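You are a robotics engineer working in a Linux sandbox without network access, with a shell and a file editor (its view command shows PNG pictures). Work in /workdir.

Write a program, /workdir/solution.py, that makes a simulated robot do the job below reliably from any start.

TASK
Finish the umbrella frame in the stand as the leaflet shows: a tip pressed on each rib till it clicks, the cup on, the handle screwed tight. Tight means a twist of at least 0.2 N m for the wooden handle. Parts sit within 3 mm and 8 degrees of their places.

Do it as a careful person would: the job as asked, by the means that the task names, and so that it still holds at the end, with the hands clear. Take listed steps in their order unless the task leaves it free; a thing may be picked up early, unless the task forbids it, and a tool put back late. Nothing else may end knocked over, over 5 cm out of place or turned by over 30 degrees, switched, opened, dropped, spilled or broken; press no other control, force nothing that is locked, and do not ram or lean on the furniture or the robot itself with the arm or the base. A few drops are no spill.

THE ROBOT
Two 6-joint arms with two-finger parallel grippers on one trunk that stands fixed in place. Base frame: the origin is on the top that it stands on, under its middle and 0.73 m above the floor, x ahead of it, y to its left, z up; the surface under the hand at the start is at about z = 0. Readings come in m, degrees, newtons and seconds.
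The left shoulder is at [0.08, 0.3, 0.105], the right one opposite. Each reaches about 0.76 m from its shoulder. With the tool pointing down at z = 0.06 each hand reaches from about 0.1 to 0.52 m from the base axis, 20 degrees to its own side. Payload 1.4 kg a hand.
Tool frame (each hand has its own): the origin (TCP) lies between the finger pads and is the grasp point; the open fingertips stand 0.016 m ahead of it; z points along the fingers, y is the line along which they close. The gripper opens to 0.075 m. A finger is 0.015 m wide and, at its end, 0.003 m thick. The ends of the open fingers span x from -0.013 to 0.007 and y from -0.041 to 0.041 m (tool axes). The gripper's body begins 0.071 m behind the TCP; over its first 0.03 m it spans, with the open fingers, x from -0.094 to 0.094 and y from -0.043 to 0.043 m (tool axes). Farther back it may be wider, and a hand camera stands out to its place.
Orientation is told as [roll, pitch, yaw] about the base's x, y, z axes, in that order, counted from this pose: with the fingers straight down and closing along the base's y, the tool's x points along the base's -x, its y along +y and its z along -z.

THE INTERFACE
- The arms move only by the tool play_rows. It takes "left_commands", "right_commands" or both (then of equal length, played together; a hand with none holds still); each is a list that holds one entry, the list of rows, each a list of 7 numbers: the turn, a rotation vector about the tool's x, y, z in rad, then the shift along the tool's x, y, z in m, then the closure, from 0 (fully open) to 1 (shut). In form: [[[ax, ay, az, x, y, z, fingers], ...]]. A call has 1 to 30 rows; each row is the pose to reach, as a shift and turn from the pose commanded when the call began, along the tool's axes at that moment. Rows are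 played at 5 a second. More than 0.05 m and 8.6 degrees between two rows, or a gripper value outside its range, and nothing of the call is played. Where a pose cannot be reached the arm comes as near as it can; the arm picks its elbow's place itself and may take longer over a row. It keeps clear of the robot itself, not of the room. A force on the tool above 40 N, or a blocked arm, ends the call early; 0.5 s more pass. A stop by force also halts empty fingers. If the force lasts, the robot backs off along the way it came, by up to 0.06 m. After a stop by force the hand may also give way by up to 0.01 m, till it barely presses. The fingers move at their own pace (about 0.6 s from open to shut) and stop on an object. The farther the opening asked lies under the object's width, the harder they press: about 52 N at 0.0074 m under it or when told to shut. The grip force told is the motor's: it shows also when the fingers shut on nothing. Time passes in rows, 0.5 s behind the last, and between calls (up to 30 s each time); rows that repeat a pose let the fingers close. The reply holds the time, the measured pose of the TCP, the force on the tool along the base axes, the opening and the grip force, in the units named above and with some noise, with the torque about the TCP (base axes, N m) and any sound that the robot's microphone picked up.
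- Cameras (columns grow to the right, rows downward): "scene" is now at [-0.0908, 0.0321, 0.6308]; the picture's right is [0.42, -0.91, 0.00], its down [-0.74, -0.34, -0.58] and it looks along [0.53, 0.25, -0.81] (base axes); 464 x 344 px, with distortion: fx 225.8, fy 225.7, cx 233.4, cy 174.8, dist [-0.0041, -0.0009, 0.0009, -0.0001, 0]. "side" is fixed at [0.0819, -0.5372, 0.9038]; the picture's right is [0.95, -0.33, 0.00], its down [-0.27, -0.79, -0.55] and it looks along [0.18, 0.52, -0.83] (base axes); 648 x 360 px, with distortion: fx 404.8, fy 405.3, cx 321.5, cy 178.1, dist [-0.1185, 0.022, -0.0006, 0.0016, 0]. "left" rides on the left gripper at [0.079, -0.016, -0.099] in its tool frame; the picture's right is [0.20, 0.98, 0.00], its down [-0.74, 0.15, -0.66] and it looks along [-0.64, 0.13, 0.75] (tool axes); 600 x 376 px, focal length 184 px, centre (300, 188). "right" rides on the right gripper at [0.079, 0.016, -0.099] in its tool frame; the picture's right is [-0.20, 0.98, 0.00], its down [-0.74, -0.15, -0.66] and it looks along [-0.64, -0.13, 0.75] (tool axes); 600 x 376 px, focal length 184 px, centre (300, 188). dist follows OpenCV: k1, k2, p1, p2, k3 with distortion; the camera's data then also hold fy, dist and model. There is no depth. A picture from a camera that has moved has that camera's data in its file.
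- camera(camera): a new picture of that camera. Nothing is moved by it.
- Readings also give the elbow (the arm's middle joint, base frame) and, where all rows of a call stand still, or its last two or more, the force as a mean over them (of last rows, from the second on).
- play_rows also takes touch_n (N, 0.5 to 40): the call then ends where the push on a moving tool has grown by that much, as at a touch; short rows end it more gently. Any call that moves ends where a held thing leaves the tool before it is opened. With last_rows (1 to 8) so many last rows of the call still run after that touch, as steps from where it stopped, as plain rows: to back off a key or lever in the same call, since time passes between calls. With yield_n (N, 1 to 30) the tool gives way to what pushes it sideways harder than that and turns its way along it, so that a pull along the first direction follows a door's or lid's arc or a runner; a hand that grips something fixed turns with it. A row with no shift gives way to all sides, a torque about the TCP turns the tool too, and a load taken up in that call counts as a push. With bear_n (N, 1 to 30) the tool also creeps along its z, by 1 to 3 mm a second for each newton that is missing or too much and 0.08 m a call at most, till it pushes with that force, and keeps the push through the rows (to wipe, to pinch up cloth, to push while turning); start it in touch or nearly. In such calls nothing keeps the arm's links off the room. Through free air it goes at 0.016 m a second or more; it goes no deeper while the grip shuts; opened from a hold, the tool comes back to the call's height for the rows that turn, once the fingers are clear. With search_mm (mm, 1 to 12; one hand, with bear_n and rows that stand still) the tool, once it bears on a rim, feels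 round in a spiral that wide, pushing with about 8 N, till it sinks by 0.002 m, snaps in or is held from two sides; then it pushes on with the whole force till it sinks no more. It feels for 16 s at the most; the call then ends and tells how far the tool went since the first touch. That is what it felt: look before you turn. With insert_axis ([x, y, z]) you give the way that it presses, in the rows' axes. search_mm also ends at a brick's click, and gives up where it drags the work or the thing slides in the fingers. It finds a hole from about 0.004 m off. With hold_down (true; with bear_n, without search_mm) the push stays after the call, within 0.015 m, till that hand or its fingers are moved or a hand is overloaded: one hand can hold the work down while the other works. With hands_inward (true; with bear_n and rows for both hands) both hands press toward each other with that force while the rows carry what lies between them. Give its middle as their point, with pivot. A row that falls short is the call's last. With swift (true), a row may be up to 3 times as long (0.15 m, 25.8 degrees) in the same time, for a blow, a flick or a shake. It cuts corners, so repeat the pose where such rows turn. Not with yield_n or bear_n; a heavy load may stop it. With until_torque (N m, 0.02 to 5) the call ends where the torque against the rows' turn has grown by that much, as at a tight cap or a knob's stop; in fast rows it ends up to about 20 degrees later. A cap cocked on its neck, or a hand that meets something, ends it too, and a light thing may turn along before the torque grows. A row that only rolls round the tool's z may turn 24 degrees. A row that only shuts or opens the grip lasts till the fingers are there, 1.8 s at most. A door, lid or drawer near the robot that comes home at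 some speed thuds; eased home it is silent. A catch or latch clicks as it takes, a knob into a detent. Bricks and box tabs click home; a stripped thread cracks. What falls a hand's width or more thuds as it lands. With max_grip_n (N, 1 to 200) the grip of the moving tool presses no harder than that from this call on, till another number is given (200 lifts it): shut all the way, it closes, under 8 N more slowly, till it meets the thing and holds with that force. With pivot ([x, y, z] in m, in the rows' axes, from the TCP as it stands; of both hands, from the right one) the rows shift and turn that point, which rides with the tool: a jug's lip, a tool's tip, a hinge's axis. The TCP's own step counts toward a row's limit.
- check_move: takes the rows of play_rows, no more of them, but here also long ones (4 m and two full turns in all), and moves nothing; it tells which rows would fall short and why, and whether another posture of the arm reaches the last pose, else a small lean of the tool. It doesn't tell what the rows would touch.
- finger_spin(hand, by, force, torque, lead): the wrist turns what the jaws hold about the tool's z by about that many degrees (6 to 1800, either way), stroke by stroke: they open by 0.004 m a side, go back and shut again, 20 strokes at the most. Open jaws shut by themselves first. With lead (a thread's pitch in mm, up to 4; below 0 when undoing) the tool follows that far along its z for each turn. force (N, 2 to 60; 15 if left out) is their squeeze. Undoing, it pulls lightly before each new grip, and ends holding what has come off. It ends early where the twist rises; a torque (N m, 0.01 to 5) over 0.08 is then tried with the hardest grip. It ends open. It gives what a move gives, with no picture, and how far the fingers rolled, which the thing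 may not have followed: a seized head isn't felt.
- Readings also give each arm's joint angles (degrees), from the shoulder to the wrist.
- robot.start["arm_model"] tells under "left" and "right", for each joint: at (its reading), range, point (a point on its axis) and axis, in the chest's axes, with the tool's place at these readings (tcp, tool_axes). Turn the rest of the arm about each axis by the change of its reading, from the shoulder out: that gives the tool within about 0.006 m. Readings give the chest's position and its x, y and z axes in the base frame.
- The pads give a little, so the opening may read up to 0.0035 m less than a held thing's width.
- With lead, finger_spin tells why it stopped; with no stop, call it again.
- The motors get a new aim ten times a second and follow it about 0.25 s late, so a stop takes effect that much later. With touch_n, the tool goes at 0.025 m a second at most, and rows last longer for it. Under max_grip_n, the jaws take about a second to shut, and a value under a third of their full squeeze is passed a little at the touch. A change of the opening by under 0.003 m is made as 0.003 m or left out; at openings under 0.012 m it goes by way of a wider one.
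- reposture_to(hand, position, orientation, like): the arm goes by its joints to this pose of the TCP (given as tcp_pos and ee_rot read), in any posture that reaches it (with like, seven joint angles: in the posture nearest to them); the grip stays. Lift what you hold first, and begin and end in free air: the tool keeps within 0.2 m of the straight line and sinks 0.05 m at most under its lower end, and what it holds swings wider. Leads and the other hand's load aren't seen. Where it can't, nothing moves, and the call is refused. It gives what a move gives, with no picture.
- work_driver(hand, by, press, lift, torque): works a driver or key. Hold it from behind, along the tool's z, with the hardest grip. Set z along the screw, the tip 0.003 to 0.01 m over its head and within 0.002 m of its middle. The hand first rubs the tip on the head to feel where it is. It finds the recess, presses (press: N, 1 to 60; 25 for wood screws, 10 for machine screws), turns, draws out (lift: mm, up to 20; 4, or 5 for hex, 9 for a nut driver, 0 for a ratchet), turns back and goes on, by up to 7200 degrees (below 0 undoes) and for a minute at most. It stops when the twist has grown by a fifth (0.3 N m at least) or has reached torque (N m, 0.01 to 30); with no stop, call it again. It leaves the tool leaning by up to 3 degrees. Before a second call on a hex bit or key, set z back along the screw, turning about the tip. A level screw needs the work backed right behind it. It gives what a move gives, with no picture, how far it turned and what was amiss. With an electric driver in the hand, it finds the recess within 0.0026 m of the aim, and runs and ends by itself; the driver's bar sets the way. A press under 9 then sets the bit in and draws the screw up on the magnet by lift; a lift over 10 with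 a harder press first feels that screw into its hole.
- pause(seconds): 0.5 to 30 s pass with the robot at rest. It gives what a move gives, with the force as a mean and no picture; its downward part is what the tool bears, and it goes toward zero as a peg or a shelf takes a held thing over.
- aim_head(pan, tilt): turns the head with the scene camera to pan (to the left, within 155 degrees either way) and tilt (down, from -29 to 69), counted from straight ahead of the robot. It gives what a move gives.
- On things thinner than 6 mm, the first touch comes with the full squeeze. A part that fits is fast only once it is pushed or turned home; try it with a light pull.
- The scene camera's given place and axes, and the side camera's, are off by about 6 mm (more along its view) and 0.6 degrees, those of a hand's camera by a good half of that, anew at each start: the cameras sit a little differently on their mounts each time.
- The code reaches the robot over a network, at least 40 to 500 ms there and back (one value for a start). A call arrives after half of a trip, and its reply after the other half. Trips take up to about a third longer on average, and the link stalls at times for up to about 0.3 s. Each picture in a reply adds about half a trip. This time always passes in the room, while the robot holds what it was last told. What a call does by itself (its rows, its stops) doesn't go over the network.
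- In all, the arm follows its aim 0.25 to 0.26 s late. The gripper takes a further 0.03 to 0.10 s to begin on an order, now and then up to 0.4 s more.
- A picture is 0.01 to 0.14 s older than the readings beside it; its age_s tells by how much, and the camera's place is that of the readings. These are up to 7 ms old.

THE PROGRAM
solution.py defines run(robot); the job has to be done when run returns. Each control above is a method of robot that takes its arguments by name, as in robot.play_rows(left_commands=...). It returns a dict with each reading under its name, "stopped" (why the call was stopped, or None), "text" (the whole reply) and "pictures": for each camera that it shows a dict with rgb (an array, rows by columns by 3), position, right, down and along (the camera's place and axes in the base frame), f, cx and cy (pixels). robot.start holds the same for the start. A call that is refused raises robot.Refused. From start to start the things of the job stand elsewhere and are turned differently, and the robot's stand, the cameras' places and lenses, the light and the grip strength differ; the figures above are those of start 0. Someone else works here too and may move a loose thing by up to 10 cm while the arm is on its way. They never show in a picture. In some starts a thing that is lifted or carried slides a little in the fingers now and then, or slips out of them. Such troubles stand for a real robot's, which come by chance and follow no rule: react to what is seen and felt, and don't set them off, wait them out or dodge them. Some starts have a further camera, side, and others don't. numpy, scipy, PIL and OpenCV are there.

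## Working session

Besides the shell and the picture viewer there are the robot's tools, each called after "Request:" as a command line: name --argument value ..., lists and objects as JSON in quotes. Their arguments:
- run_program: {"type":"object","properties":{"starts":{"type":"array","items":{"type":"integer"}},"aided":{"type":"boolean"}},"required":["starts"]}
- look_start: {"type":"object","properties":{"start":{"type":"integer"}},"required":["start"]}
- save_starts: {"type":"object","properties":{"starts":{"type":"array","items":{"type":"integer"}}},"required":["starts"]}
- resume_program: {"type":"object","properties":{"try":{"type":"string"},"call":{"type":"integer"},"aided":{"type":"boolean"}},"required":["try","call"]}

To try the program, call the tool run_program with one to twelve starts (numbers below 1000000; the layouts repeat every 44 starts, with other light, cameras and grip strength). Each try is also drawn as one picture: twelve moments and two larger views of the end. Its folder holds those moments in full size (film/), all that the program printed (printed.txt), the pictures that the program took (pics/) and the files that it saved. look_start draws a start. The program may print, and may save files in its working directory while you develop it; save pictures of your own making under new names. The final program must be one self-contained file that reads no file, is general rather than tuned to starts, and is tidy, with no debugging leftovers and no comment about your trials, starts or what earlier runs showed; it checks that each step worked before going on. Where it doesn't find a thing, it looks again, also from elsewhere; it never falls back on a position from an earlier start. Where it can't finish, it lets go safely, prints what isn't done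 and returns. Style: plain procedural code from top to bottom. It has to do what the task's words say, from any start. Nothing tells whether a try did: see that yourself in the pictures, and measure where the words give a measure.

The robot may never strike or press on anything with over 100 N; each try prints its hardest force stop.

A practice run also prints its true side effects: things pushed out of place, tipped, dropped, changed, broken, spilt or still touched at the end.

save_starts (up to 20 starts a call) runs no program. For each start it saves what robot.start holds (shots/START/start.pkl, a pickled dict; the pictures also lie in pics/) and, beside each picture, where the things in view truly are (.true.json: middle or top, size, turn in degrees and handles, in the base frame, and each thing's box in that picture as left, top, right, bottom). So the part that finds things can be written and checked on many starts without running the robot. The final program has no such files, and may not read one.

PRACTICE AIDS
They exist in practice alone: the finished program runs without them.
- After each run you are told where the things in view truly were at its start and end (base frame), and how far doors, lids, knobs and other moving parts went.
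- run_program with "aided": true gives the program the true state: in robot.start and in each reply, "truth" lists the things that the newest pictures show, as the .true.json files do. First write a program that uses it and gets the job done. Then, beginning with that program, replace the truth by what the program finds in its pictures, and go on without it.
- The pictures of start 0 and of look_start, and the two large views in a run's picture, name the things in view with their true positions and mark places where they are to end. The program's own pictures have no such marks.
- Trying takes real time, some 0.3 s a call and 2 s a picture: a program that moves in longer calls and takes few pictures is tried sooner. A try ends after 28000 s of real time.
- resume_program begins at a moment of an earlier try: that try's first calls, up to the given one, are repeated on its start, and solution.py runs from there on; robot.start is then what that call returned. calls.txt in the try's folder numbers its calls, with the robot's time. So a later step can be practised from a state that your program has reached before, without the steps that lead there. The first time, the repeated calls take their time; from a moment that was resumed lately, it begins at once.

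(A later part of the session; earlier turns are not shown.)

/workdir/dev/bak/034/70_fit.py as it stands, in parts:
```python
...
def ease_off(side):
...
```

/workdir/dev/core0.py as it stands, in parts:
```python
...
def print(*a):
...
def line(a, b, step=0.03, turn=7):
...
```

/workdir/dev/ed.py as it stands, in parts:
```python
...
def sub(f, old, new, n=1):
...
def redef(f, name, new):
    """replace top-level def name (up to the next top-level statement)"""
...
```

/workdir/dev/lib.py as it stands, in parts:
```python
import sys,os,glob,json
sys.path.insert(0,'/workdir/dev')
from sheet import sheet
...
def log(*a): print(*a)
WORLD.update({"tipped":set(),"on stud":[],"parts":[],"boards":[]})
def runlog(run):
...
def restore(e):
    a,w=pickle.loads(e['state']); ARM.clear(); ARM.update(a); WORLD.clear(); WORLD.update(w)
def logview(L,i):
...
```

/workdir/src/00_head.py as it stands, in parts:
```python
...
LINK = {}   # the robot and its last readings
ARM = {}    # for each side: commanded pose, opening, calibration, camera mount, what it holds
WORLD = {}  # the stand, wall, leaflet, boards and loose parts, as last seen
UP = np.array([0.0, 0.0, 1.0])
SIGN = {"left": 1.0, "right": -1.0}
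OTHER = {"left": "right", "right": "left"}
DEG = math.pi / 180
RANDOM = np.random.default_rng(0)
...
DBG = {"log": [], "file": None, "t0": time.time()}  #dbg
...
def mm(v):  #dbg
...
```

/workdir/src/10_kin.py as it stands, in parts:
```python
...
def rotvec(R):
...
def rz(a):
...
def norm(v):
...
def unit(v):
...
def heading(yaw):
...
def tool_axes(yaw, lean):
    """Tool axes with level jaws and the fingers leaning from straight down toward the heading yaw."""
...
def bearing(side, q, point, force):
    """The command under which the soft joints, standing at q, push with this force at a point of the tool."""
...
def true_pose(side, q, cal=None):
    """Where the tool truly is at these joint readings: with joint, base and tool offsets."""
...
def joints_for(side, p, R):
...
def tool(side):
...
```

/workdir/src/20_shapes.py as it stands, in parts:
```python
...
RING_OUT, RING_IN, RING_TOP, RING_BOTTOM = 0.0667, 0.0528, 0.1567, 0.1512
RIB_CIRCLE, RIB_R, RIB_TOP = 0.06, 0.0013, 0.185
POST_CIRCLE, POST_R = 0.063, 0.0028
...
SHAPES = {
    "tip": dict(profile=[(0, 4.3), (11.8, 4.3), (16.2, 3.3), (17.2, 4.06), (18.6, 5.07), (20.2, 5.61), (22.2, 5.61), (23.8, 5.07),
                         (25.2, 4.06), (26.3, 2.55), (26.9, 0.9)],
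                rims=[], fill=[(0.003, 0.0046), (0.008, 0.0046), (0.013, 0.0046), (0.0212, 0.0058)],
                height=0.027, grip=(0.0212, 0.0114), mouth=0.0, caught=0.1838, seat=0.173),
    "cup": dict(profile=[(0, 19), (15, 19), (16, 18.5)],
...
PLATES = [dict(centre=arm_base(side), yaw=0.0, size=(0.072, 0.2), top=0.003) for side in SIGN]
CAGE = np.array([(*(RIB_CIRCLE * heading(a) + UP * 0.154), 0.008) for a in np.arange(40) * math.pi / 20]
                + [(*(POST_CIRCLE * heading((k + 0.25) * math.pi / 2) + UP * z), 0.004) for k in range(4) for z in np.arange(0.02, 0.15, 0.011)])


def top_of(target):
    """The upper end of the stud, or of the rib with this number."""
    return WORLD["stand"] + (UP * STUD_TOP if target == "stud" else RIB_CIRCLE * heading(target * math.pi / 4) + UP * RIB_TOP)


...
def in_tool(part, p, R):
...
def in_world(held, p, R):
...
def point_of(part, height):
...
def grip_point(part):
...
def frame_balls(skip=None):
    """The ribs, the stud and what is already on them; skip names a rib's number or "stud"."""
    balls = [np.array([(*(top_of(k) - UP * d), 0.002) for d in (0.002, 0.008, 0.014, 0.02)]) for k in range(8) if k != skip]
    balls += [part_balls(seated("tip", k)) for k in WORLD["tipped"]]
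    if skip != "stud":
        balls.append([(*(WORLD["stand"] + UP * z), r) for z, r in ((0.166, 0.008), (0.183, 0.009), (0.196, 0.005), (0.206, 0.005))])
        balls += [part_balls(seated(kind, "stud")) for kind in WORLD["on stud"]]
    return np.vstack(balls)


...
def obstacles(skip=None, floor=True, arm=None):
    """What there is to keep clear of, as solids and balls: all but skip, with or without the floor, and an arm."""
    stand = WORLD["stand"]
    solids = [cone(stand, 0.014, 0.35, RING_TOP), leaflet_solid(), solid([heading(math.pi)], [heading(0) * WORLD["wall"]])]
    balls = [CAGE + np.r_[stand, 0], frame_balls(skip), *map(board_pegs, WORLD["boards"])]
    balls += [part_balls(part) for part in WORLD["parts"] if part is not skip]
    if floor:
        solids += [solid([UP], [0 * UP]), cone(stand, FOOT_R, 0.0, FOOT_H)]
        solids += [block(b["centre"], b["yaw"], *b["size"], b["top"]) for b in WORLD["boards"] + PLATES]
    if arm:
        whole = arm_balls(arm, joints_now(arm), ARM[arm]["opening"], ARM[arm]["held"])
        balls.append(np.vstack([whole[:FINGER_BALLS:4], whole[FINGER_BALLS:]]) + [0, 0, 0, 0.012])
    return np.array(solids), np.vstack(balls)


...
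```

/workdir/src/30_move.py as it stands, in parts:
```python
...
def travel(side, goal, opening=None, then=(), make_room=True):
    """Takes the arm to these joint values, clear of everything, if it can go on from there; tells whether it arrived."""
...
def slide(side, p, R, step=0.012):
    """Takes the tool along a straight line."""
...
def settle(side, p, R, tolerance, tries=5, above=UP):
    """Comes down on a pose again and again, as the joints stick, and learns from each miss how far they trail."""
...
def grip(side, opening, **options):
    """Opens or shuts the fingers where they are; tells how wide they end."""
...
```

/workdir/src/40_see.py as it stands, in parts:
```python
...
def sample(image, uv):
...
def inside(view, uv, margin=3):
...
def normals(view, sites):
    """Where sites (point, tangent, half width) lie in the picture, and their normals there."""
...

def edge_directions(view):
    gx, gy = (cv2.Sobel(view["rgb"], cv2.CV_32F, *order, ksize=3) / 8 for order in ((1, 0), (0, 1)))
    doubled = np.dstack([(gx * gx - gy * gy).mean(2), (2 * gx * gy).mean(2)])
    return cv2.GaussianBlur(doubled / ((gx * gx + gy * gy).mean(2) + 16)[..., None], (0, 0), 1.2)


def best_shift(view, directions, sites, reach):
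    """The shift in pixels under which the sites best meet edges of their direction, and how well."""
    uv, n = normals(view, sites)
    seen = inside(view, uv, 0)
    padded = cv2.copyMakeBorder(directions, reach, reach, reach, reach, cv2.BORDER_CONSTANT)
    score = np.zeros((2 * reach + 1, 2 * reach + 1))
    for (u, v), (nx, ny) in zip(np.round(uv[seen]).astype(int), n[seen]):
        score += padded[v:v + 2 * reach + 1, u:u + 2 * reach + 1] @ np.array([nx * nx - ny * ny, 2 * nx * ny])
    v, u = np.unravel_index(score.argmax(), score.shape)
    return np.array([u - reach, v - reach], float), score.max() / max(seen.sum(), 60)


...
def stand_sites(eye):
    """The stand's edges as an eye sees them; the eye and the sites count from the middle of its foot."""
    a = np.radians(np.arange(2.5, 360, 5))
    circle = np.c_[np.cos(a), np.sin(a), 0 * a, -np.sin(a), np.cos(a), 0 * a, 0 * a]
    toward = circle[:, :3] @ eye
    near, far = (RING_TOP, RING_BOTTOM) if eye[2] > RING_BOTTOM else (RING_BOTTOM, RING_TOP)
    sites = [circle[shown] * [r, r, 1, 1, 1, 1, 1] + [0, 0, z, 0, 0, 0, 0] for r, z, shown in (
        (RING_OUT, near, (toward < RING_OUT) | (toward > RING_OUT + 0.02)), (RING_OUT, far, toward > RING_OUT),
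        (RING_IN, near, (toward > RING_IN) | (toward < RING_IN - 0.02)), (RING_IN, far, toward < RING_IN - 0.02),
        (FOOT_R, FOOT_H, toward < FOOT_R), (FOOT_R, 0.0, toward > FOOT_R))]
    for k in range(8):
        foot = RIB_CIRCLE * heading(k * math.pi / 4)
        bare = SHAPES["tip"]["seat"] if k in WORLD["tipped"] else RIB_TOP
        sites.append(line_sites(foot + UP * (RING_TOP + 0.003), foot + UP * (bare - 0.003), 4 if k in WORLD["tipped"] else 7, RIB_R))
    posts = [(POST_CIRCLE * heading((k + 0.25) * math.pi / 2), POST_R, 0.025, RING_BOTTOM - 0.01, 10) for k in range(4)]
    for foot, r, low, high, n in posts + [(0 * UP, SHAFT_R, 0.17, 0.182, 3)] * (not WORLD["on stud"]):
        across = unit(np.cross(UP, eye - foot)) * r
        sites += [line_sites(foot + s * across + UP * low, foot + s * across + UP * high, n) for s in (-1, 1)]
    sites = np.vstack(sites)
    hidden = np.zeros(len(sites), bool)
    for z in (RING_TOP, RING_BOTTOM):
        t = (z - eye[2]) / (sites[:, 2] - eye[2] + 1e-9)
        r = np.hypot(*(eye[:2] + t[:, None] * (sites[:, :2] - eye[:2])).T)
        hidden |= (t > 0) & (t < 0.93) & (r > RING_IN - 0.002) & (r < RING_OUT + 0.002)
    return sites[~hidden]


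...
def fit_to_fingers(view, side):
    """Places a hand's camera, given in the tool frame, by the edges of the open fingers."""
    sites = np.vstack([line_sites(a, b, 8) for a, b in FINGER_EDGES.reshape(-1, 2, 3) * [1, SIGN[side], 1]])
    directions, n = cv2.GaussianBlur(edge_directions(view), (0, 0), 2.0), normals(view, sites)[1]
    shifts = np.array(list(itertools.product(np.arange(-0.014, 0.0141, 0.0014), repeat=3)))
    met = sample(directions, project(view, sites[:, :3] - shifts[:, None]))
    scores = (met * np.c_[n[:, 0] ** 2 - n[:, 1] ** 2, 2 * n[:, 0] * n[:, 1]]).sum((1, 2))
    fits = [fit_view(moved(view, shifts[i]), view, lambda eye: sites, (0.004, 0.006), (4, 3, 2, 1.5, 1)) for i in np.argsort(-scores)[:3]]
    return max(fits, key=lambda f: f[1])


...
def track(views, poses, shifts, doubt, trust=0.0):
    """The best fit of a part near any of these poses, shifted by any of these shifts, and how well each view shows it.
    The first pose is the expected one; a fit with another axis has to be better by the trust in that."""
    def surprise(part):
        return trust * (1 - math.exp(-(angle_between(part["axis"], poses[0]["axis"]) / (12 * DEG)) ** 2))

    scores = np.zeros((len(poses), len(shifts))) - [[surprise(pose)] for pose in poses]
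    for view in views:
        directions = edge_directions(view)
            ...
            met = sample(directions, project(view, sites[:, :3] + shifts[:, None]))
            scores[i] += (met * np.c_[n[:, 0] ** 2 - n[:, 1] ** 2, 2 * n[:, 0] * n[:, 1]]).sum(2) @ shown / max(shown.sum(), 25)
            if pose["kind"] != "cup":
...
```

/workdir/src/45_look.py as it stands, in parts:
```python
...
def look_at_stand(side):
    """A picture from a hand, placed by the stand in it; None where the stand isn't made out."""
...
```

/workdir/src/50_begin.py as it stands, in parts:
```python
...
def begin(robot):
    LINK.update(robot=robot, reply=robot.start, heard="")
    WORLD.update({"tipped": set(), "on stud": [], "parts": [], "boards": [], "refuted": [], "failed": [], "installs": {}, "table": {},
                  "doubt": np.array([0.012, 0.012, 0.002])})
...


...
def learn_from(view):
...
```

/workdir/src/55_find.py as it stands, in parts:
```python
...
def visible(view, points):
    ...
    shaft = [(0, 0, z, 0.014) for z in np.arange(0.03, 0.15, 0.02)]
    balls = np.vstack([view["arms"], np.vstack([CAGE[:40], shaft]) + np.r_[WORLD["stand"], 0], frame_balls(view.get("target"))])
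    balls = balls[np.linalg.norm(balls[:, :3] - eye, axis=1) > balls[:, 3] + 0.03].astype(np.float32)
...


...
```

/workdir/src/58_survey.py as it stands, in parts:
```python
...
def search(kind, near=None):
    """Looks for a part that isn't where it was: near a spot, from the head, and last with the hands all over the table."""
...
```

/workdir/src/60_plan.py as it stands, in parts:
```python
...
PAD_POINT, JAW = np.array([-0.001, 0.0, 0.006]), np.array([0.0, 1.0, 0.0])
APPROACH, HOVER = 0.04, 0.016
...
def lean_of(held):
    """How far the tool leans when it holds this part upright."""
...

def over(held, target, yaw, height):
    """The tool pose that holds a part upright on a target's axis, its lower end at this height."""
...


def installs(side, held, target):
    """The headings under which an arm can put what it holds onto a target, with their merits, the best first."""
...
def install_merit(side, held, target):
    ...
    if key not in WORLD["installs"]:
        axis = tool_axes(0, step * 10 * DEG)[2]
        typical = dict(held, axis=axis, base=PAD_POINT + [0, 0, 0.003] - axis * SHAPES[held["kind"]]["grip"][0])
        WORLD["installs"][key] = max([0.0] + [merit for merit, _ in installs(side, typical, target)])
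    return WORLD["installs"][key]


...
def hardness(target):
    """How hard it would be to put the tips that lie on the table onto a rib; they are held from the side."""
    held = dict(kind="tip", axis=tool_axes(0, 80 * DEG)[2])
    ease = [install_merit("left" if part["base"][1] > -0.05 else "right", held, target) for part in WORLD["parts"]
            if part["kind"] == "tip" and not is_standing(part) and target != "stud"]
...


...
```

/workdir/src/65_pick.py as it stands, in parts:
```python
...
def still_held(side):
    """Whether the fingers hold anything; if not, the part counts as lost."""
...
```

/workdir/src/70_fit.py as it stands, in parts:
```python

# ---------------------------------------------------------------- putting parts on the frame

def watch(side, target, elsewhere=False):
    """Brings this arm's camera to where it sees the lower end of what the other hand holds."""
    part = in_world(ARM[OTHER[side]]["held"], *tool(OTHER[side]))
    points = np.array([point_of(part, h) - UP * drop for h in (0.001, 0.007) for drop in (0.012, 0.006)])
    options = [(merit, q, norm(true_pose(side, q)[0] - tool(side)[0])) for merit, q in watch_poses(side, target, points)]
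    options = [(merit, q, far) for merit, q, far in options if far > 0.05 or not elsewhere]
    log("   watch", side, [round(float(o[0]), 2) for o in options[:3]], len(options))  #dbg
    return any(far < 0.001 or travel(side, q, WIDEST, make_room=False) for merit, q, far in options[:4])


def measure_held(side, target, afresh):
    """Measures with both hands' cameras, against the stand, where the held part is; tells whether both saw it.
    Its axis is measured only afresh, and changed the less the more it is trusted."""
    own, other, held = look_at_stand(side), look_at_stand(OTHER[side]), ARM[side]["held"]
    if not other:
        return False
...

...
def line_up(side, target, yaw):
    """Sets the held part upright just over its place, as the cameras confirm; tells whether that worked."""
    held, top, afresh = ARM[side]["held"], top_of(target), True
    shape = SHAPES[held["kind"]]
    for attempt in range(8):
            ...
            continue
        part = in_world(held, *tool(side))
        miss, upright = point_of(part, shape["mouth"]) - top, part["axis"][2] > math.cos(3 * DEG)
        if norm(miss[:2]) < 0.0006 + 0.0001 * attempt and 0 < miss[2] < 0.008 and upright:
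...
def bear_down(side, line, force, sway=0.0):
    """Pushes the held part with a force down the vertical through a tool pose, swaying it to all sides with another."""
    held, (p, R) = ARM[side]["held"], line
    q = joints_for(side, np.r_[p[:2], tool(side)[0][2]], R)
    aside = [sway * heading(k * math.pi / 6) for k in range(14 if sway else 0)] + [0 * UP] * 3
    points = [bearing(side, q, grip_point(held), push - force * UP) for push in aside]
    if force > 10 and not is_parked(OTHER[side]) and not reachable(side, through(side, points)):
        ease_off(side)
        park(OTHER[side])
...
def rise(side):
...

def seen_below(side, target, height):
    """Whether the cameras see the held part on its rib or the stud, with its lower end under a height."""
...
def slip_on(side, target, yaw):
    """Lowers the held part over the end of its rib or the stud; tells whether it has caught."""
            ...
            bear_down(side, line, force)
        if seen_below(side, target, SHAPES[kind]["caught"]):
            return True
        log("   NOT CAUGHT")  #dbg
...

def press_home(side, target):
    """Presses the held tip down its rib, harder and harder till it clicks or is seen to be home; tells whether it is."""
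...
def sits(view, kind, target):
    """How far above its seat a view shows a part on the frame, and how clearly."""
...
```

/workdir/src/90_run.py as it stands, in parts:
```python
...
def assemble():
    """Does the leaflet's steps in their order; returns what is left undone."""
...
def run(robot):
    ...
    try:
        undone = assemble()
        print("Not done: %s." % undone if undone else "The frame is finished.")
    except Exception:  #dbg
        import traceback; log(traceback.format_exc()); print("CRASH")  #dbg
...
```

```bash
cd /workdir && cat > /tmp/e.py <<'EOF'
import sys
sys.path.insert(0,'/workdir/dev')
from ed import sub, redef
sub('20_shapes.py', '''CAGE = np.array([(*(RIB_CIRCLE * heading(a) + UP * 0.154), 0.008) for a in np.arange(40) * math.pi / 20]
                + [(*(POST_CIRCLE * heading((k + 0.25) * math.pi / 2) + UP * z), 0.004) for k in range(4) for z in np.arange(0.02, 0.15, 0.011)])
''', '''RING = np.array([(*(RIB_CIRCLE * heading(a) + UP * 0.154), 0.008) for a in np.arange(40) * math.pi / 20])


def rib_spot(k):
    return RIB_CIRCLE * heading(WORLD["turn"] + k * math.pi / 4)


def post_spots():
    return [POST_CIRCLE * heading(WORLD["turn"] + (k + 0.25) * math.pi / 2) for k in range(4)]
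''')
sub('20_shapes.py', 'RIB_CIRCLE * heading(target * math.pi / 4) + UP * RIB_TOP', 'rib_spot(target) + UP * RIB_TOP')
sub('20_shapes.py', '''    balls = [CAGE + np.r_[stand, 0], frame_balls(skip), *map(board_pegs, WORLD["boards"])]
''', '''    posts = [(*(spot + UP * z), 0.004) for spot in post_spots() for z in np.arange(0.02, 0.15, 0.011)]
    balls = [np.vstack([RING, posts]) + np.r_[stand, 0], frame_balls(skip), *map(board_pegs, WORLD["boards"])]
''')
sub('55_find.py', 'CAGE[:40]', 'RING')
sub('40_see.py', '''        foot = RIB_CIRCLE * heading(k * math.pi / 4)
        bare = SHAPES["tip"]["seat"] if k in WORLD["tipped"] else RIB_TOP
''', '''        foot, bare = rib_spot(k), SHAPES["tip"]["seat"] if k in WORLD["tipped"] else RIB_TOP
''')
sub('40_see.py', '''    posts = [(POST_CIRCLE * heading((k + 0.25) * math.pi / 2), POST_R, 0.025, RING_BOTTOM - 0.01, 10) for k in range(4)]
''', '''    posts = [(spot, POST_R, 0.025, RING_BOTTOM - 0.01, 10) for spot in post_spots()]
''')
sub('40_see.py', '''def best_shift(view''', '''def doubled(n):
    return np.c_[n[:, 0] ** 2 - n[:, 1] ** 2, 2 * n[:, 0] * n[:, 1]]


def best_shift(view''')
sub('40_see.py', '''    for (u, v), (nx, ny) in zip(np.round(uv[seen]).astype(int), n[seen]):
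        score += padded[v:v + 2 * reach + 1, u:u + 2 * reach + 1] @ np.array([nx * nx - ny * ny, 2 * nx * ny])
''', '''    for (u, v), direction in zip(np.round(uv[seen]).astype(int), doubled(n[seen])):
        score += padded[v:v + 2 * reach + 1, u:u + 2 * reach + 1] @ direction
''')
sub('40_see.py', '''    doubled = np.dstack([(gx * gx - gy * gy).mean(2), (2 * gx * gy).mean(2)])
    return cv2.GaussianBlur(doubled / ''', '''    twice = np.dstack([(gx * gx - gy * gy).mean(2), (2 * gx * gy).mean(2)])
    return cv2.GaussianBlur(twice / ''')
sub('40_see.py', '''def edge_directions(view):
''', '''def edge_directions(view):
    """For each pixel, the direction of its edge with the angle doubled, so that it doesn't matter which side is the brighter."""
''')
sub('40_see.py', '''(met * np.c_[n[:, 0] ** 2 - n[:, 1] ** 2, 2 * n[:, 0] * n[:, 1]]).sum((1, 2))''', '''(met * doubled(n)).sum((1, 2))''')
sub('40_see.py', '''(met * np.c_[n[:, 0] ** 2 - n[:, 1] ** 2, 2 * n[:, 0] * n[:, 1]]).sum(2)''', '''(met * doubled(n)).sum(2)''')
sub('50_begin.py', '''WORLD.update({"tipped": set(),''', '''WORLD.update({"turn": 0.0, "tipped": set(),''')
open('/workdir/src/45_look.py','a').write('''

def follow_stand(views):
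    """Moves the stand's model where the hands' views show that it has slid or turned; tells whether it had."""
    turns, scores, places = np.radians(np.arange(-25, 25.1, 0.5)), 0.0, []
    for view in views:
        p, R = true_pose(view["side"], view["q"])
        back, eye, directions = rotvec(R @ view["tool"][1].T)[2], view["p"] - WORLD["stand"], edge_directions(view)
        circled = [dict(view, p=rz(back - turn) @ eye, R=rz(back - turn) @ view["R"]) for turn in turns]
        edges = [normals(each, stand_sites(each["p"])) for each in circled]
        scores = scores + np.array([(sample(directions, uv) * doubled(n))[inside(view, uv)].sum() / len(uv) for uv, n in edges])
        places.append(p - rz(back) @ (view["tool"][0] - WORLD["stand"]))
    turn, shift = turns[(scores - 0.02 * np.abs(turns)).argmax()], (np.mean(places, 0) - WORLD["stand"]) * [1, 1, 0]
    DBG["follow"] = (turn / DEG, shift, scores)  #dbg
    if max(abs(turn) / (2.4 * DEG), norm(shift) / 0.008) * len(views) < 1:
        return False
    log("   STAND", round(turn / DEG, 1), mm(shift))  #dbg
    WORLD.update(stand=WORLD["stand"] + shift, turn=WORLD["turn"] + turn)
    return True
''')
EOF
python3 /tmp/e.py && sed -i 's/WORLD.update({"tipped":set()/WORLD.update({"turn":0.0,"tipped":set()/; s/WORLD.clear(); WORLD.update(w)/WORLD.clear(); WORLD.update({"turn":0.0}); WORLD.update(w)/' dev/lib.py && cat > dev/f1.py <<'EOF'
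from lib import *
import time
def log(*a): pass
for run in sys.argv[1:]:
    L = runlog(run); st = None; out = []
    for i, e in enumerate(L[:-1]):
        for t in e.get('truth', []):
            if t['name'] == 'frame stand':
                st = t; s0 = globals().setdefault('S' + run, np.array(t['centre']))
        if i > 60 and 'score' in e and 'score' in L[i + 1] and e['tag'] != L[i + 1]['tag'] and not ('score' in L[i-1]):
            restore(e)
            views = [logview(L, j) for j in (i, i + 1) if L[j]['score'] > 0.22]
            if not views: continue
            t0 = time.time(); r = follow_stand(views); turn, shift, sc = DBG['follow']
            out.append((i, len(views), turn, st['yaw'] + 90, *mm(shift[:2]), *mm(np.array(st['centre']) - s0)[:2], r, sc.max() - np.median(sc)))
    o = np.array(out, float)
    print(run, len(o), 'dt %.2f' % (time.time() - t0), 'turn err rms %.2f max %.1f' % (np.sqrt(((o[:, 2] - o[:, 3]) ** 2).mean()), np.abs(o[:, 2] - o[:, 3]).max()), 'shift max', np.hypot(o[:, 4], o[:, 5]).max().round(1), 'fired', int(o[:, 8].sum()), 'contrast min %.3f' % o[:, 9].min())
    if os.environ.get('V'):
        for r in o[(o[:, 8] > 0)][::int(os.environ['V'])]: print(np.round(r, 2))
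    del L
EOF
cd dev && V=3 python3 f1.py 037_start9 | cut -c1-120; V=1 python3 f1.py 037_start11 037_start0 037_start14 037_start25 | cut -c1-120 | head -40
```

```text
   STAND -2.0 [-1.1 -0.9  0. ]
   STAND -2.0 [-1.1 -0.8  0. ]
   STAND -2.5 [-1.6 -1.9 -0. ]
   STAND -1.5 [-1.6 -1.2  0. ]
   STAND -2.5 [-0.7 -0.1  0. ]
   STAND -1.5 [-0.  -0.4 -0. ]
   STAND -2.5 [-0.3  0.   0. ]
   STAND -1.5 [-1.3 -0.5  0. ]
   STAND -1.5 [-1.  -0.2  0. ]
   STAND -2.0 [-1.6 -0.9 -0. ]
   STAND -3.5 [-2.4 -2.  -0. ]
   STAND -6.0 [-3.4 -2.5  0. ]
   STAND -5.5 [-2.9 -2.2  0. ]
   STAND -5.5 [-2.2 -1.6 -0. ]
   STAND -5.5 [-1.9 -2.6 -0. ]
   STAND -12.5 [ 2.3 -7.4  0. ]
   STAND -15.5 [-0.4 -8.9 -0. ]
   STAND -16.5 [  2.7 -10.   -0. ]
   STAND -16.5 [ 3.3 -4.  -0. ]
   STAND 18.5 [-2.4 -6.8  0. ]
   STAND -17.0 [  4.7 -11.    0. ]
   STAND -16.5 [  3.4 -11.2  -0. ]
   STAND -16.5 [  3.5 -10.3   0. ]
   STAND -15.5 [ 3.1 -9.4 -0. ]
   STAND -15.5 [ 2.4 -7.2 -0. ]
   STAND -16.0 [ 0.6 -5.8  0. ]
   STAND -17.0 [ 1. -4.  0.]
   STAND -16.0 [-3.5 -1.3  0. ]
   STAND -16.0 [-0.6  1.3  0. ]
   STAND -16.0 [ 2.1 -3.4  0. ]
   STAND -15.0 [-3.3 -0.5  0. ]
   STAND -16.5 [ 1.1 -4.5  0. ]
   STAND -15.5 [-2.2  0.6  0. ]
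   STAND -16.5 [-1.7  0.6  0. ]
   STAND -15.0 [ 2.3 -4.4 -0. ]
   STAND -15.5 [ 0.6  0.7 -0. ]
   STAND -15.5 [ 1.3 -1.2 -0. ]
   STAND -15.5 [1.4 0.6 0. ]
   STAND -16.0 [1.6 0.5 0. ]
   STAND -15.5 [1.  0.6 0. ]
   STAND -15.5 [ 1.2 -0.5 -0. ]
   STAND -15.5 [ 1.5 -0.7  0. ]
   STAND -16.5 [ 0.3 -2.4  0. ]
   STAND -16.0 [ 0.3 -2.  -0. ]
   STAND -16.0 [-0.4 -0.8 -0. ]
   STAND -16.0 [ 0.4 -1.8  0. ]
   STAND -15.5 [ 0.  -1.7 -0. ]
   STAND -16.0 [ 0.4 -0.3  0. ]
   STAND -15.0 [ 0.1 -2.1 -0. ]
   STAND -14.5 [ 1.4 -1.3  0. ]
   STAND -15.0 [ 0.9 -0.4  0. ]
   STAND -15.0 [ 0.9 -0.3  0. ]
   STAND -16.0 [ 1.6 -1.1 -0. ]
   STAND -15.0 [ 1.4  0.2 -0. ]
   STAND -16.0 [-4.4  3.  -0. ]
   STAND -15.5 [ 0.2 -0.6  0. ]
   STAND -15.0 [ 0.2 -0.6  0. ]
   STAND -16.0 [-0.3 -0.  -0. ]
   STAND -14.5 [ 0.9 -1.   0. ]
   STAND -14.5 [ 0.6 -0.4  0. ]
   STAND -15.0 [ 0.3 -2.2 -0. ]
   STAND -16.5 [-0.4 -3.2  0. ]
   STAND -15.5 [ 1.1 -0.8  0. ]
   STAND -15.5 [ 0.2 -1.1  0. ]
   STAND -15.5 [ 1.1 -0.7 -0. ]
   STAND -17.0 [-1.1 -2.1 -0. ]
   STAND -16.5 [ 0.9 -0.3  0. ]
   STAND -17.5 [-3.3  0.8  0. ]
   STAND -16.0 [-0.8 -0.8  0. ]
   STAND -16.0 [ 0.5 -0.3  0. ]
   STAND -16.5 [0.7 0.2 0. ]
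   STAND -17.0 [-0.1 -1.8 -0. ]
   STAND -16.5 [-1.  -1.8 -0. ]
   STAND -17.0 [ 0.8 -0.6 -0. ]
   STAND -16.0 [ 1.2 -0.2 -0. ]
   STAND -17.0 [ 1.1 -0.3 -0. ]
   STAND -16.0 [ 0.6 -0.9 -0. ]
037_start9 99 dt 0.38 turn err rms 3.77 max 35.5 shift max 12.0 fired 77 contrast min 0.025
[288.     2.    -2.    -2.    -1.1   -0.9   -2.    -1.     1.     0.17]
[334.     2.    -1.5   -2.    -1.6   -1.2   -2.    -1.     1.     0.11]
[348.     2.    -2.5   -2.    -0.3    0.    -2.    -1.     1.     0.12]
[396.     2.    -2.    -2.    -1.6   -0.9   -2.    -1.     1.     0.14]
[484.     2.    -5.5   -6.    -2.9   -2.2   -5.    -3.     1.     0.14]
[501.     2.   -12.5  -13.     2.3   -7.4    0.    -9.     1.     0.12]
[537.     2.   -16.5  -17.     3.3   -4.     3.   -13.     1.     0.09]
[554.     2.   -16.5  -17.     3.4  -11.2    3.   -13.     1.     0.16]
[566.     2.   -15.5  -17.     2.4   -7.2    3.   -13.     1.     0.15]
[614.     2.   -16.   -17.    -3.5   -1.3    3.   -13.     1.     0.07]
[628.     2.   -15.   -17.    -3.3   -0.5    3.   -13.     1.     0.07]
[642.     2.   -16.5  -17.    -1.7    0.6    3.   -13.     1.     0.08]
[662.     2.   -15.5  -17.     1.3   -1.2    3.   -13.     1.     0.14]
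[675.     2.   -15.5  -17.     1.     0.6    3.   -13.     1.     0.14]
[728.     2.   -16.5  -17.     0.3   -2.4    3.   -13.     1.     0.15]
[747.     2.   -16.   -17.     0.4   -1.8    3.   -13.     1.     0.15]
[766.     2.   -15.   -17.     0.1   -2.1    3.   -13.     1.     0.15]
[782.     1.   -15.   -17.     0.9   -0.3    3.   -13.     1.     0.07]
[802.     2.   -16.   -17.    -4.4    3.     3.   -13.     1.     0.08]
[816.     1.   -16.   -17.    -0.3   -0.     3.   -13.     1.     0.08]
[840.     2.   -15.   -17.     0.3   -2.2    3.   -14.     1.     0.12]
[852.     2.   -15.5  -18.     0.2   -1.1    3.   -14.     1.     0.13]
[870.     2.   -16.5  -18.     0.9   -0.3    3.   -14.     1.     0.14]
[887.     2.   -16.   -18.     0.5   -0.3    3.   -14.     1.     0.15]
[902.     2.   -16.5  -18.    -1.    -1.8    3.   -14.     1.     0.15]
[922.     1.   -17.   -18.     1.1   -0.3    3.   -14.     1.     0.09]
   STAND 2.5 [1.1 1.  0. ]
   STAND 3.0 [-0.2  0.8  0. ]
   STAND 2.5 [-0.8  0.6  0. ]
   STAND 2.5 [-0.2  0.1 -0. ]
   STAND 2.5 [-0.6  0.  -0. ]
   STAND 1.5 [-0.6 -0.6 -0. ]
   STAND 2.0 [0.7 1.4 0. ]
037_start11 37 dt 0.37 turn err rms 0.89 max 2.0 shift max 1.6 fired 7 contrast min 0.065
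[308.     2.     2.5    2.     1.1    1.     1.     1.     1.     0.12]
[313.    2.    3.    2.   -0.2   0.8   1.    1.    1.    0.1]
[317.    2.    2.5   2.   -0.8   0.6   1.    1.    1.    0.1]
[411.     2.     2.5    2.    -0.2    0.1    1.     1.     1.     0.11]
[417.     2.     2.5    2.    -0.6    0.     1.     1.     1.     0.11]
[496.     2.     1.5    2.    -0.6   -0.6    1.     1.     1.     0.12]
[605.     2.     2.     2.     0.7    1.4    1.     1.     1.     0.09]
037_start0 40 dt 0.37 turn err rms 0.62 max 1.0 shift max 1.9 fired 0 contrast min 0.067
   STAND 1.5 [0.2 0.4 0. ]
   STAND 1.5 [ 0.4  0.8 -0. ]
   STAND -1.5 [-0.3 -0.4  0. ]
037_start14 57 dt 0.40 turn err rms 0.79 max 1.5 shift max 1.7 fired 3 contrast min 0.066
[361.     2.     1.5    0.     0.2    0.4    0.     0.     1.     0.16]
[370.     2.     1.5    0.     0.4    0.8    0.     0.     1.     0.14]
[601.     2.    -1.5   -1.    -0.3   -0.4    0.     0.     1.     0.13]
   STAND -1.5 [-0.2 -0.  -0. ]
   STAND -1.5 [ 0.4  0.2 -0. ]
   STAND 1.5 [0.  0.5 0. ]
   STAND -1.5 [-0.  -1.1 -0. ]
037_start25 43 dt 0.39 turn err rms 0.74 max 1.5 shift max 2.6 fired 4 contrast min 0.057
[177.     2.    -1.5    0.    -0.2   -0.     0.     0.     1.     0.15]
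[187.     2.    -1.5    0.     0.4    0.2    0.     0.     1.     0.17]
[217.     2.     1.5    0.     0.     0.5    0.     0.     1.     0.17]
[488.     2.    -1.5    0.    -0.    -1.1    0.     0.     1.     0.12]
```

```bash
cd /workdir && python3 - <<'EOF'
import re,glob,numpy as np
S=[];H=[]
for f in sorted(glob.glob('runs/03[57]_*/log.txt')):
    L=open(f).read().split('\n'); pend=False
    for i,l in enumerate(L):
        m=re.search(r'sits \w+ (\w+) \w+ \[(.*?)\] \[(.*?)\]',l)
        if m: S.append((m[1],float(m[2].split()[2]),float(m[3])))
        if re.search(r'bear (18|2\d)',l): pend=l.split('bear')[1].split()[0]
        if 'sits' in l or 'bear 4' in l: pend=False
        m=re.search(r'held \[(.*?)\].*true \[(.*?)\]',l)
        if m and pend: 
            z=float(m[1].split()[2])+185; H.append((f[5:16],pend,round(z,1),round(z-float(m[2].split()[2]),1))); pend=False
for k in('tip','cup','handle'):
    z=np.array([s[1] for s in S if s[0]==k and s[2]>0.2]); print(k,len(z),np.percentile(z,[0,5,25,50,75,95,100]).round(1), sum(s[0]==k and s[2]<=0.2 for s in S))
print(H)
EOF
```

```text
tip 122 [-0.8 -0.1  0.1  0.2  0.4  0.8  1.2] 2
cup 11 [0.1 0.1 0.2 0.3 0.6 0.7 0.8] 0
handle 22 [-2.  -1.9 -0.9  2.6  5.5  5.7  6. ] 0
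[('035_start1/', '18', 178.5, 176.5), ('035_start14', '18', 179.1, 178.5), ('035_start14', '20', 178.3, 177.5), ('035_start25', '18', 179.5, 178.5), ('035_start25', '20', 178.5, 177.5), ('035_start25', '24', 178.0, 177.5), ('035_start25', '18', 178.9, 177.5), ('035_start25', '20', 178.5, 177.5), ('035_start25', '24', 178.0, 176.5), ('035_start3/', '18', 178.8, 177.5), ('035_start3/', '20', 178.1, 176.5), ('035_start3/', '18', 179.0, 177.5), ('035_start3/', '20', 178.3, 176.5), ('035_start7/', '18', 178.2, 176.6), ('035_start7/', '18', 178.1, 177.5), ('035_start8/', '18', 178.3, 177.5), ('037_start11', '18', 178.8, 177.5), ('037_start11', '18', 180.5, 178.5), ('037_start11', '20', 179.8, 178.5), ('037_start14', '18', 180.4, 179.5), ('037_start14', '20', 180.2, 179.5), ('037_start14', '24', 179.8, 178.5), ('037_start14', '18', 178.3, 176.5), ('037_start25', '29', 205.2, 203.8), ('037_start9/', '18', 180.9, 179.5), ('037_start9/', '20', 180.9, 179.5), ('037_start9/', '24', 180.9, 179.5), ('037_start9/', '29', 181.0, 179.5), ('037_start9/', '18', 175.7, 174.5), ('037_start9/', '18', 178.1, 176.6), ('037_start9/', '18', 169.4, 167.5), ('037_start9/', '20', 158.3, 156.5), ('037_start9/', '29', 160.8, 161.6), ('037_start9/', '18', 164.4, 167.5)]
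```

```bash
cd /workdir && cat > /tmp/e.py <<'EOF'
import sys
sys.path.insert(0,'/workdir/dev')
from ed import sub, redef
sub('45_look.py', '''    turns, scores, places = np.radians(np.arange(-25, 25.1, 0.5)), 0.0, []
''', '''    turns = np.radians(np.arange(-25, 25.1, 0.5))
    scores, places = np.zeros(len(turns)), []
''')
sub('45_look.py', '''        scores = scores + np.array([(sample(directions, uv) * doubled(n))[inside(view, uv)].sum() / len(uv) for uv, n in edges])
''', '''        scores += [(sample(directions, uv) * doubled(n))[inside(view, uv)].sum() / len(uv) for uv, n in edges]
''')
sub('45_look.py', '''    turn, shift = turns[(scores - 0.02''', '''    if scores.max() - np.median(scores) < 0.05:
        return False
    turn, shift = turns[(scores - 0.02''')
sub('45_look.py', 'abs(turn) / (2.4 * DEG)', 'abs(turn) / (3.8 * DEG)')
open('/workdir/src/45_look.py','a').write('''

def look_from_both(side):
    """Pictures from a hand and from the other, placed by the stand wherever that now is."""
    for _ in range(3):
        views = look_at_stand(side), look_at_stand(OTHER[side])
        if not follow_stand([view for view in views if view]):
            break
    return views
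''')
sub('20_shapes.py', '''for k in WORLD["tipped"]]
    if skip''', '''for k in WORLD["tipped"] if k != skip]
    if skip''')
sub('60_plan.py', '''def over(held, target, yaw, height):''', '''def usual_hold(kind, lean):
    """A part in the tool's frame, held so that it is upright when the tool leans by this much."""
    axis = tool_axes(0, lean)[2]
    return dict(kind=kind, axis=axis, base=PAD_POINT + [0, 0, 0.003] - axis * SHAPES[kind]["grip"][0])


def over(held, target, yaw, height):''')
sub('60_plan.py', '''        axis = tool_axes(0, step * 10 * DEG)[2]
        typical = dict(held, axis=axis, base=PAD_POINT + [0, 0, 0.003] - axis * SHAPES[held["kind"]]["grip"][0])
        WORLD["installs"][key] = max([0.0] + [merit for merit, _ in installs(side, typical, target)])
''', '''        WORLD["installs"][key] = max([0.0] + [merit for merit, _ in installs(side, usual_hold(held["kind"], step * 10 * DEG), target)])
''')
sub('60_plan.py', '''    held = dict(kind="tip", axis=tool_axes(0, 80 * DEG)[2])
''', '''    held = usual_hold("tip", 80 * DEG)
''')
sub('70_fit.py', '''    """Brings this arm's camera to where it sees the lower end of what the other hand holds."""
    part = in_world(ARM[OTHER[side]]["held"], *tool(OTHER[side]))
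    points = np.array([point_of(part, h) - UP * drop for h in (0.001, 0.007) for drop in (0.012, 0.006)])
''', '''    """Brings this arm's camera to where it sees what the other hand brings onto a rib or the stud."""
    points = top_of(target) + np.outer((0.005, 0.009, 0.013, 0.017), UP)
''')
sub('70_fit.py', '''    own, other, held = look_at_stand(side), look_at_stand(OTHER[side]), ARM[side]["held"]
''', '''    (own, other), held = look_from_both(side), ARM[side]["held"]
''')
sub('70_fit.py', '''    held, top, afresh = ARM[side]["held"], top_of(target), True
    shape''', '''    held, afresh = ARM[side]["held"], True
    shape''')
sub('70_fit.py', '''        part = in_world(held, *tool(side))
        miss, upright''', '''        part, top = in_world(held, *tool(side)), top_of(target)
        miss, upright''')
sub('70_fit.py', '''    aside = [sway * heading(k * math.pi / 6) for k in range(14 if sway else 0)] + [0 * UP] * 3
    points = [bearing(side, q, grip_point(held), push - force * UP) for push in aside]
''', '''    aside = [sway * heading(k * math.pi / 6) for k in range(14 if sway else 0)] + [0 * UP] * 3
    inward = 0.08 * force * unit((WORLD["stand"] - p) * [1, 1, 0])
    points = [bearing(side, q, grip_point(held), push + inward - force * UP) for push in aside]
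''')
sub('70_fit.py', '''    """Pushes the held part with a force down the vertical through a tool pose, swaying it to all sides with another."""''',
'''    """Pushes the held part with a force down the vertical through a tool pose, swaying it to all sides with another.
    The push leans a little toward the stand's middle, so that the stand doesn't rock."""''')
redef('70_fit.py', 'seen_below', '''def height_on(side, target):
    """How high the cameras see the held part on its rib or the stud: infinite if it is beside that, None if they don't see it."""
    if not (still_held(side) and measure_held(side, target, False)):
        return None
    part = in_world(ARM[side]["held"], *tool(side))
    shape = SHAPES[part["kind"]]
    beside = norm((point_of(part, shape["mouth"] + 0.002) - top_of(target))[:2]) > 0.0022 or part["base"][2] < shape["seat"] - 0.003
    return math.inf if beside else part["base"][2]
''')
sub('70_fit.py', '''        if seen_below(side, target, SHAPES[kind]["caught"]):
''', '''        if (height_on(side, target) or math.inf) < SHAPES[kind]["caught"]:
''')
redef('70_fit.py', 'press_home', '''def press(side, target, pushes):
    """Presses the held tip down its rib with these forces and sways till it clicks or is seen to be home; tells whether it kept to the rib."""
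    line, LINK["heard"] = tool(side), ""
    for force, sway in pushes:
        bear_down(side, line, force, sway)
        astray = norm((tool(side)[0] - line[0])[:2]) > 0.009
        ease_off(side)
        if "snap" in LINK["heard"] or "click" in LINK["heard"]:
            break
        height = height_on(side, target)
        if height == math.inf or astray and not height:
            return False
        if not still_held(side) or height and height < SHAPES["tip"]["seat"] + PROUD:
            break
    return True
'''.replace('pushes','steps'))
redef('70_fit.py', 'fit', '''def release(side, kind, target):
    """Lets go of a part on the frame and looks at it; tells how far above its seat it is, or None if it isn't there."""
    ease_off(side)
    ARM[side]["held"] = None
    grip(side, SHAPES[kind]["grip"][1] + 0.018)
    rise(side)
    for attempt in range(3):
        if attempt:
            watch(OTHER[side], target, elsewhere=True)
        for view in filter(None, look_from_both(side)[::-1]):
            height, score = sits(view, kind, target)
            if score > 0.2:
                return height
    return None


def regrip(target, height):
    """Takes hold from above of a tip that stands on its rib at this height; returns the hand that has it, or None."""
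    options = [(min(merit, 0.7) - 0.4 * lean + 0.1 * RANDOM.random(), side, usual_hold("tip", lean), yaw) for side in SIGN
               for lean in np.radians([28, 40, 55, 75]) for merit, yaw in installs(side, usual_hold("tip", lean), target)[:2]]
    for merit, side, held, yaw in sorted(options, key=lambda option: -option[0])[:6]:
        log("   REGRIP", side, target, round(merit, 2), "yaw", round(yaw / DEG), "lean", round(lean_of(held) / DEG), mm(height))  #dbg
        high, low = (joints_for(side, *over(held, target, yaw, z)) for z in (RIB_TOP + APPROACH, SHAPES["tip"]["seat"]))
        if not (travel(side, high, 0.03, [low]) and slide(side, *over(held, target, yaw, height + 0.024)) and watch(OTHER[side], target)):
            continue
        for view in filter(None, look_from_both(side)):
            learn_from(view)
        if settle(side, *over(held, target, yaw, height), 0.001) and grip(side, 0.0, max_grip_n=200) > 0.004:
            tip = dict(kind="tip", base=top_of(target) + UP * (height - RIB_TOP), axis=UP)
            ARM[side]["held"] = dict(in_tool(tip, *tool(side)), trust=0.3)
            return side
        grip(side, 0.03)
        rise(side)
    return None


def put_on(side, target, yaw):
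    """Slips the held part onto its place and presses a tip down; tells whether it is on there or has left the hand."""
    held = ARM[side]["held"]
    steps = PRESSES[:2 if lean_of(held) > 60 * DEG else None]
    for _ in range(3):
        if not (still_held(side) and slip_on(side, target, yaw)):
            break
        if held["kind"] != "tip" or press(side, target, steps):
            return True
        rise(side)
        held["trust"] /= 3
    return not still_held(side)


def fit(side, target, yaw):
    """Puts the held part on the frame and lets go, and presses a tip again if it stands proud; tells whether the part is there."""
    kind = ARM[side]["held"]["kind"]
    if not put_on(side, target, yaw):
        return False
    for attempt in range(4):
        height = release(side, kind, target)
        if height is None:
            WORLD["tipped"].discard(target)
            WORLD["lost"] = top_of(target)
            return False
        WORLD.pop("lost", None)
        if kind != "tip":
            WORLD["on stud"].append(kind)
            return True
        WORLD["tipped"].add(target)
        if height < PROUD:
            return True
        side = attempt < 3 and regrip(target, SHAPES["tip"]["seat"] + height)
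        if not side:
            break
        press(side, target, PRESSES)
    WORLD["undone"].append("pressing one tip till it clicks")
    return True
''')
sub('70_fit.py', '''putting parts on the frame

''', '''putting parts on the frame

# The forces with which a tip is pressed, each with that of a sway that frees it where it jams.
PRESSES = ((18, 0), (20, 3), (25, 4), (30, 5))
# A tip that is more than this above its seat has not clicked.
PROUD = 0.002


''')
sub('50_begin.py', '''"failed": [], ''', '''"failed": [], "undone": [], ''')
sub('90_run.py', '''        undone = assemble()
        print("Not done: %s." % undone if undone else "The frame is finished.")
''', '''        undone = "; ".join(filter(None, [assemble(), *WORLD["undone"]]))
        print("Not done: %s." % undone if undone else "The frame is finished.")
''')
EOF
python3 /tmp/e.py && grep -n "seen_below\|press_home\|CAGE" src/*.py; sed -n '/^def round_handle/,/^$/p' src/80_screw.py; python3 dev/build.py dev
```

```text
def round_handle(side, lean, yaws):
    """Joint values that keep the pads on either side of the handle under these headings of the hand."""
    axis = tool_axes(0, lean)[2]
    held = dict(kind="handle", axis=axis, base=PAD_POINT / 2 - axis * SHAPES["handle"]["grip"][0])
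    return [joints_for(side, *over(held, "stud", yaw, SHAPES["handle"]["seat"] + 0.004)) for yaw in yaws]

2245 lines
```

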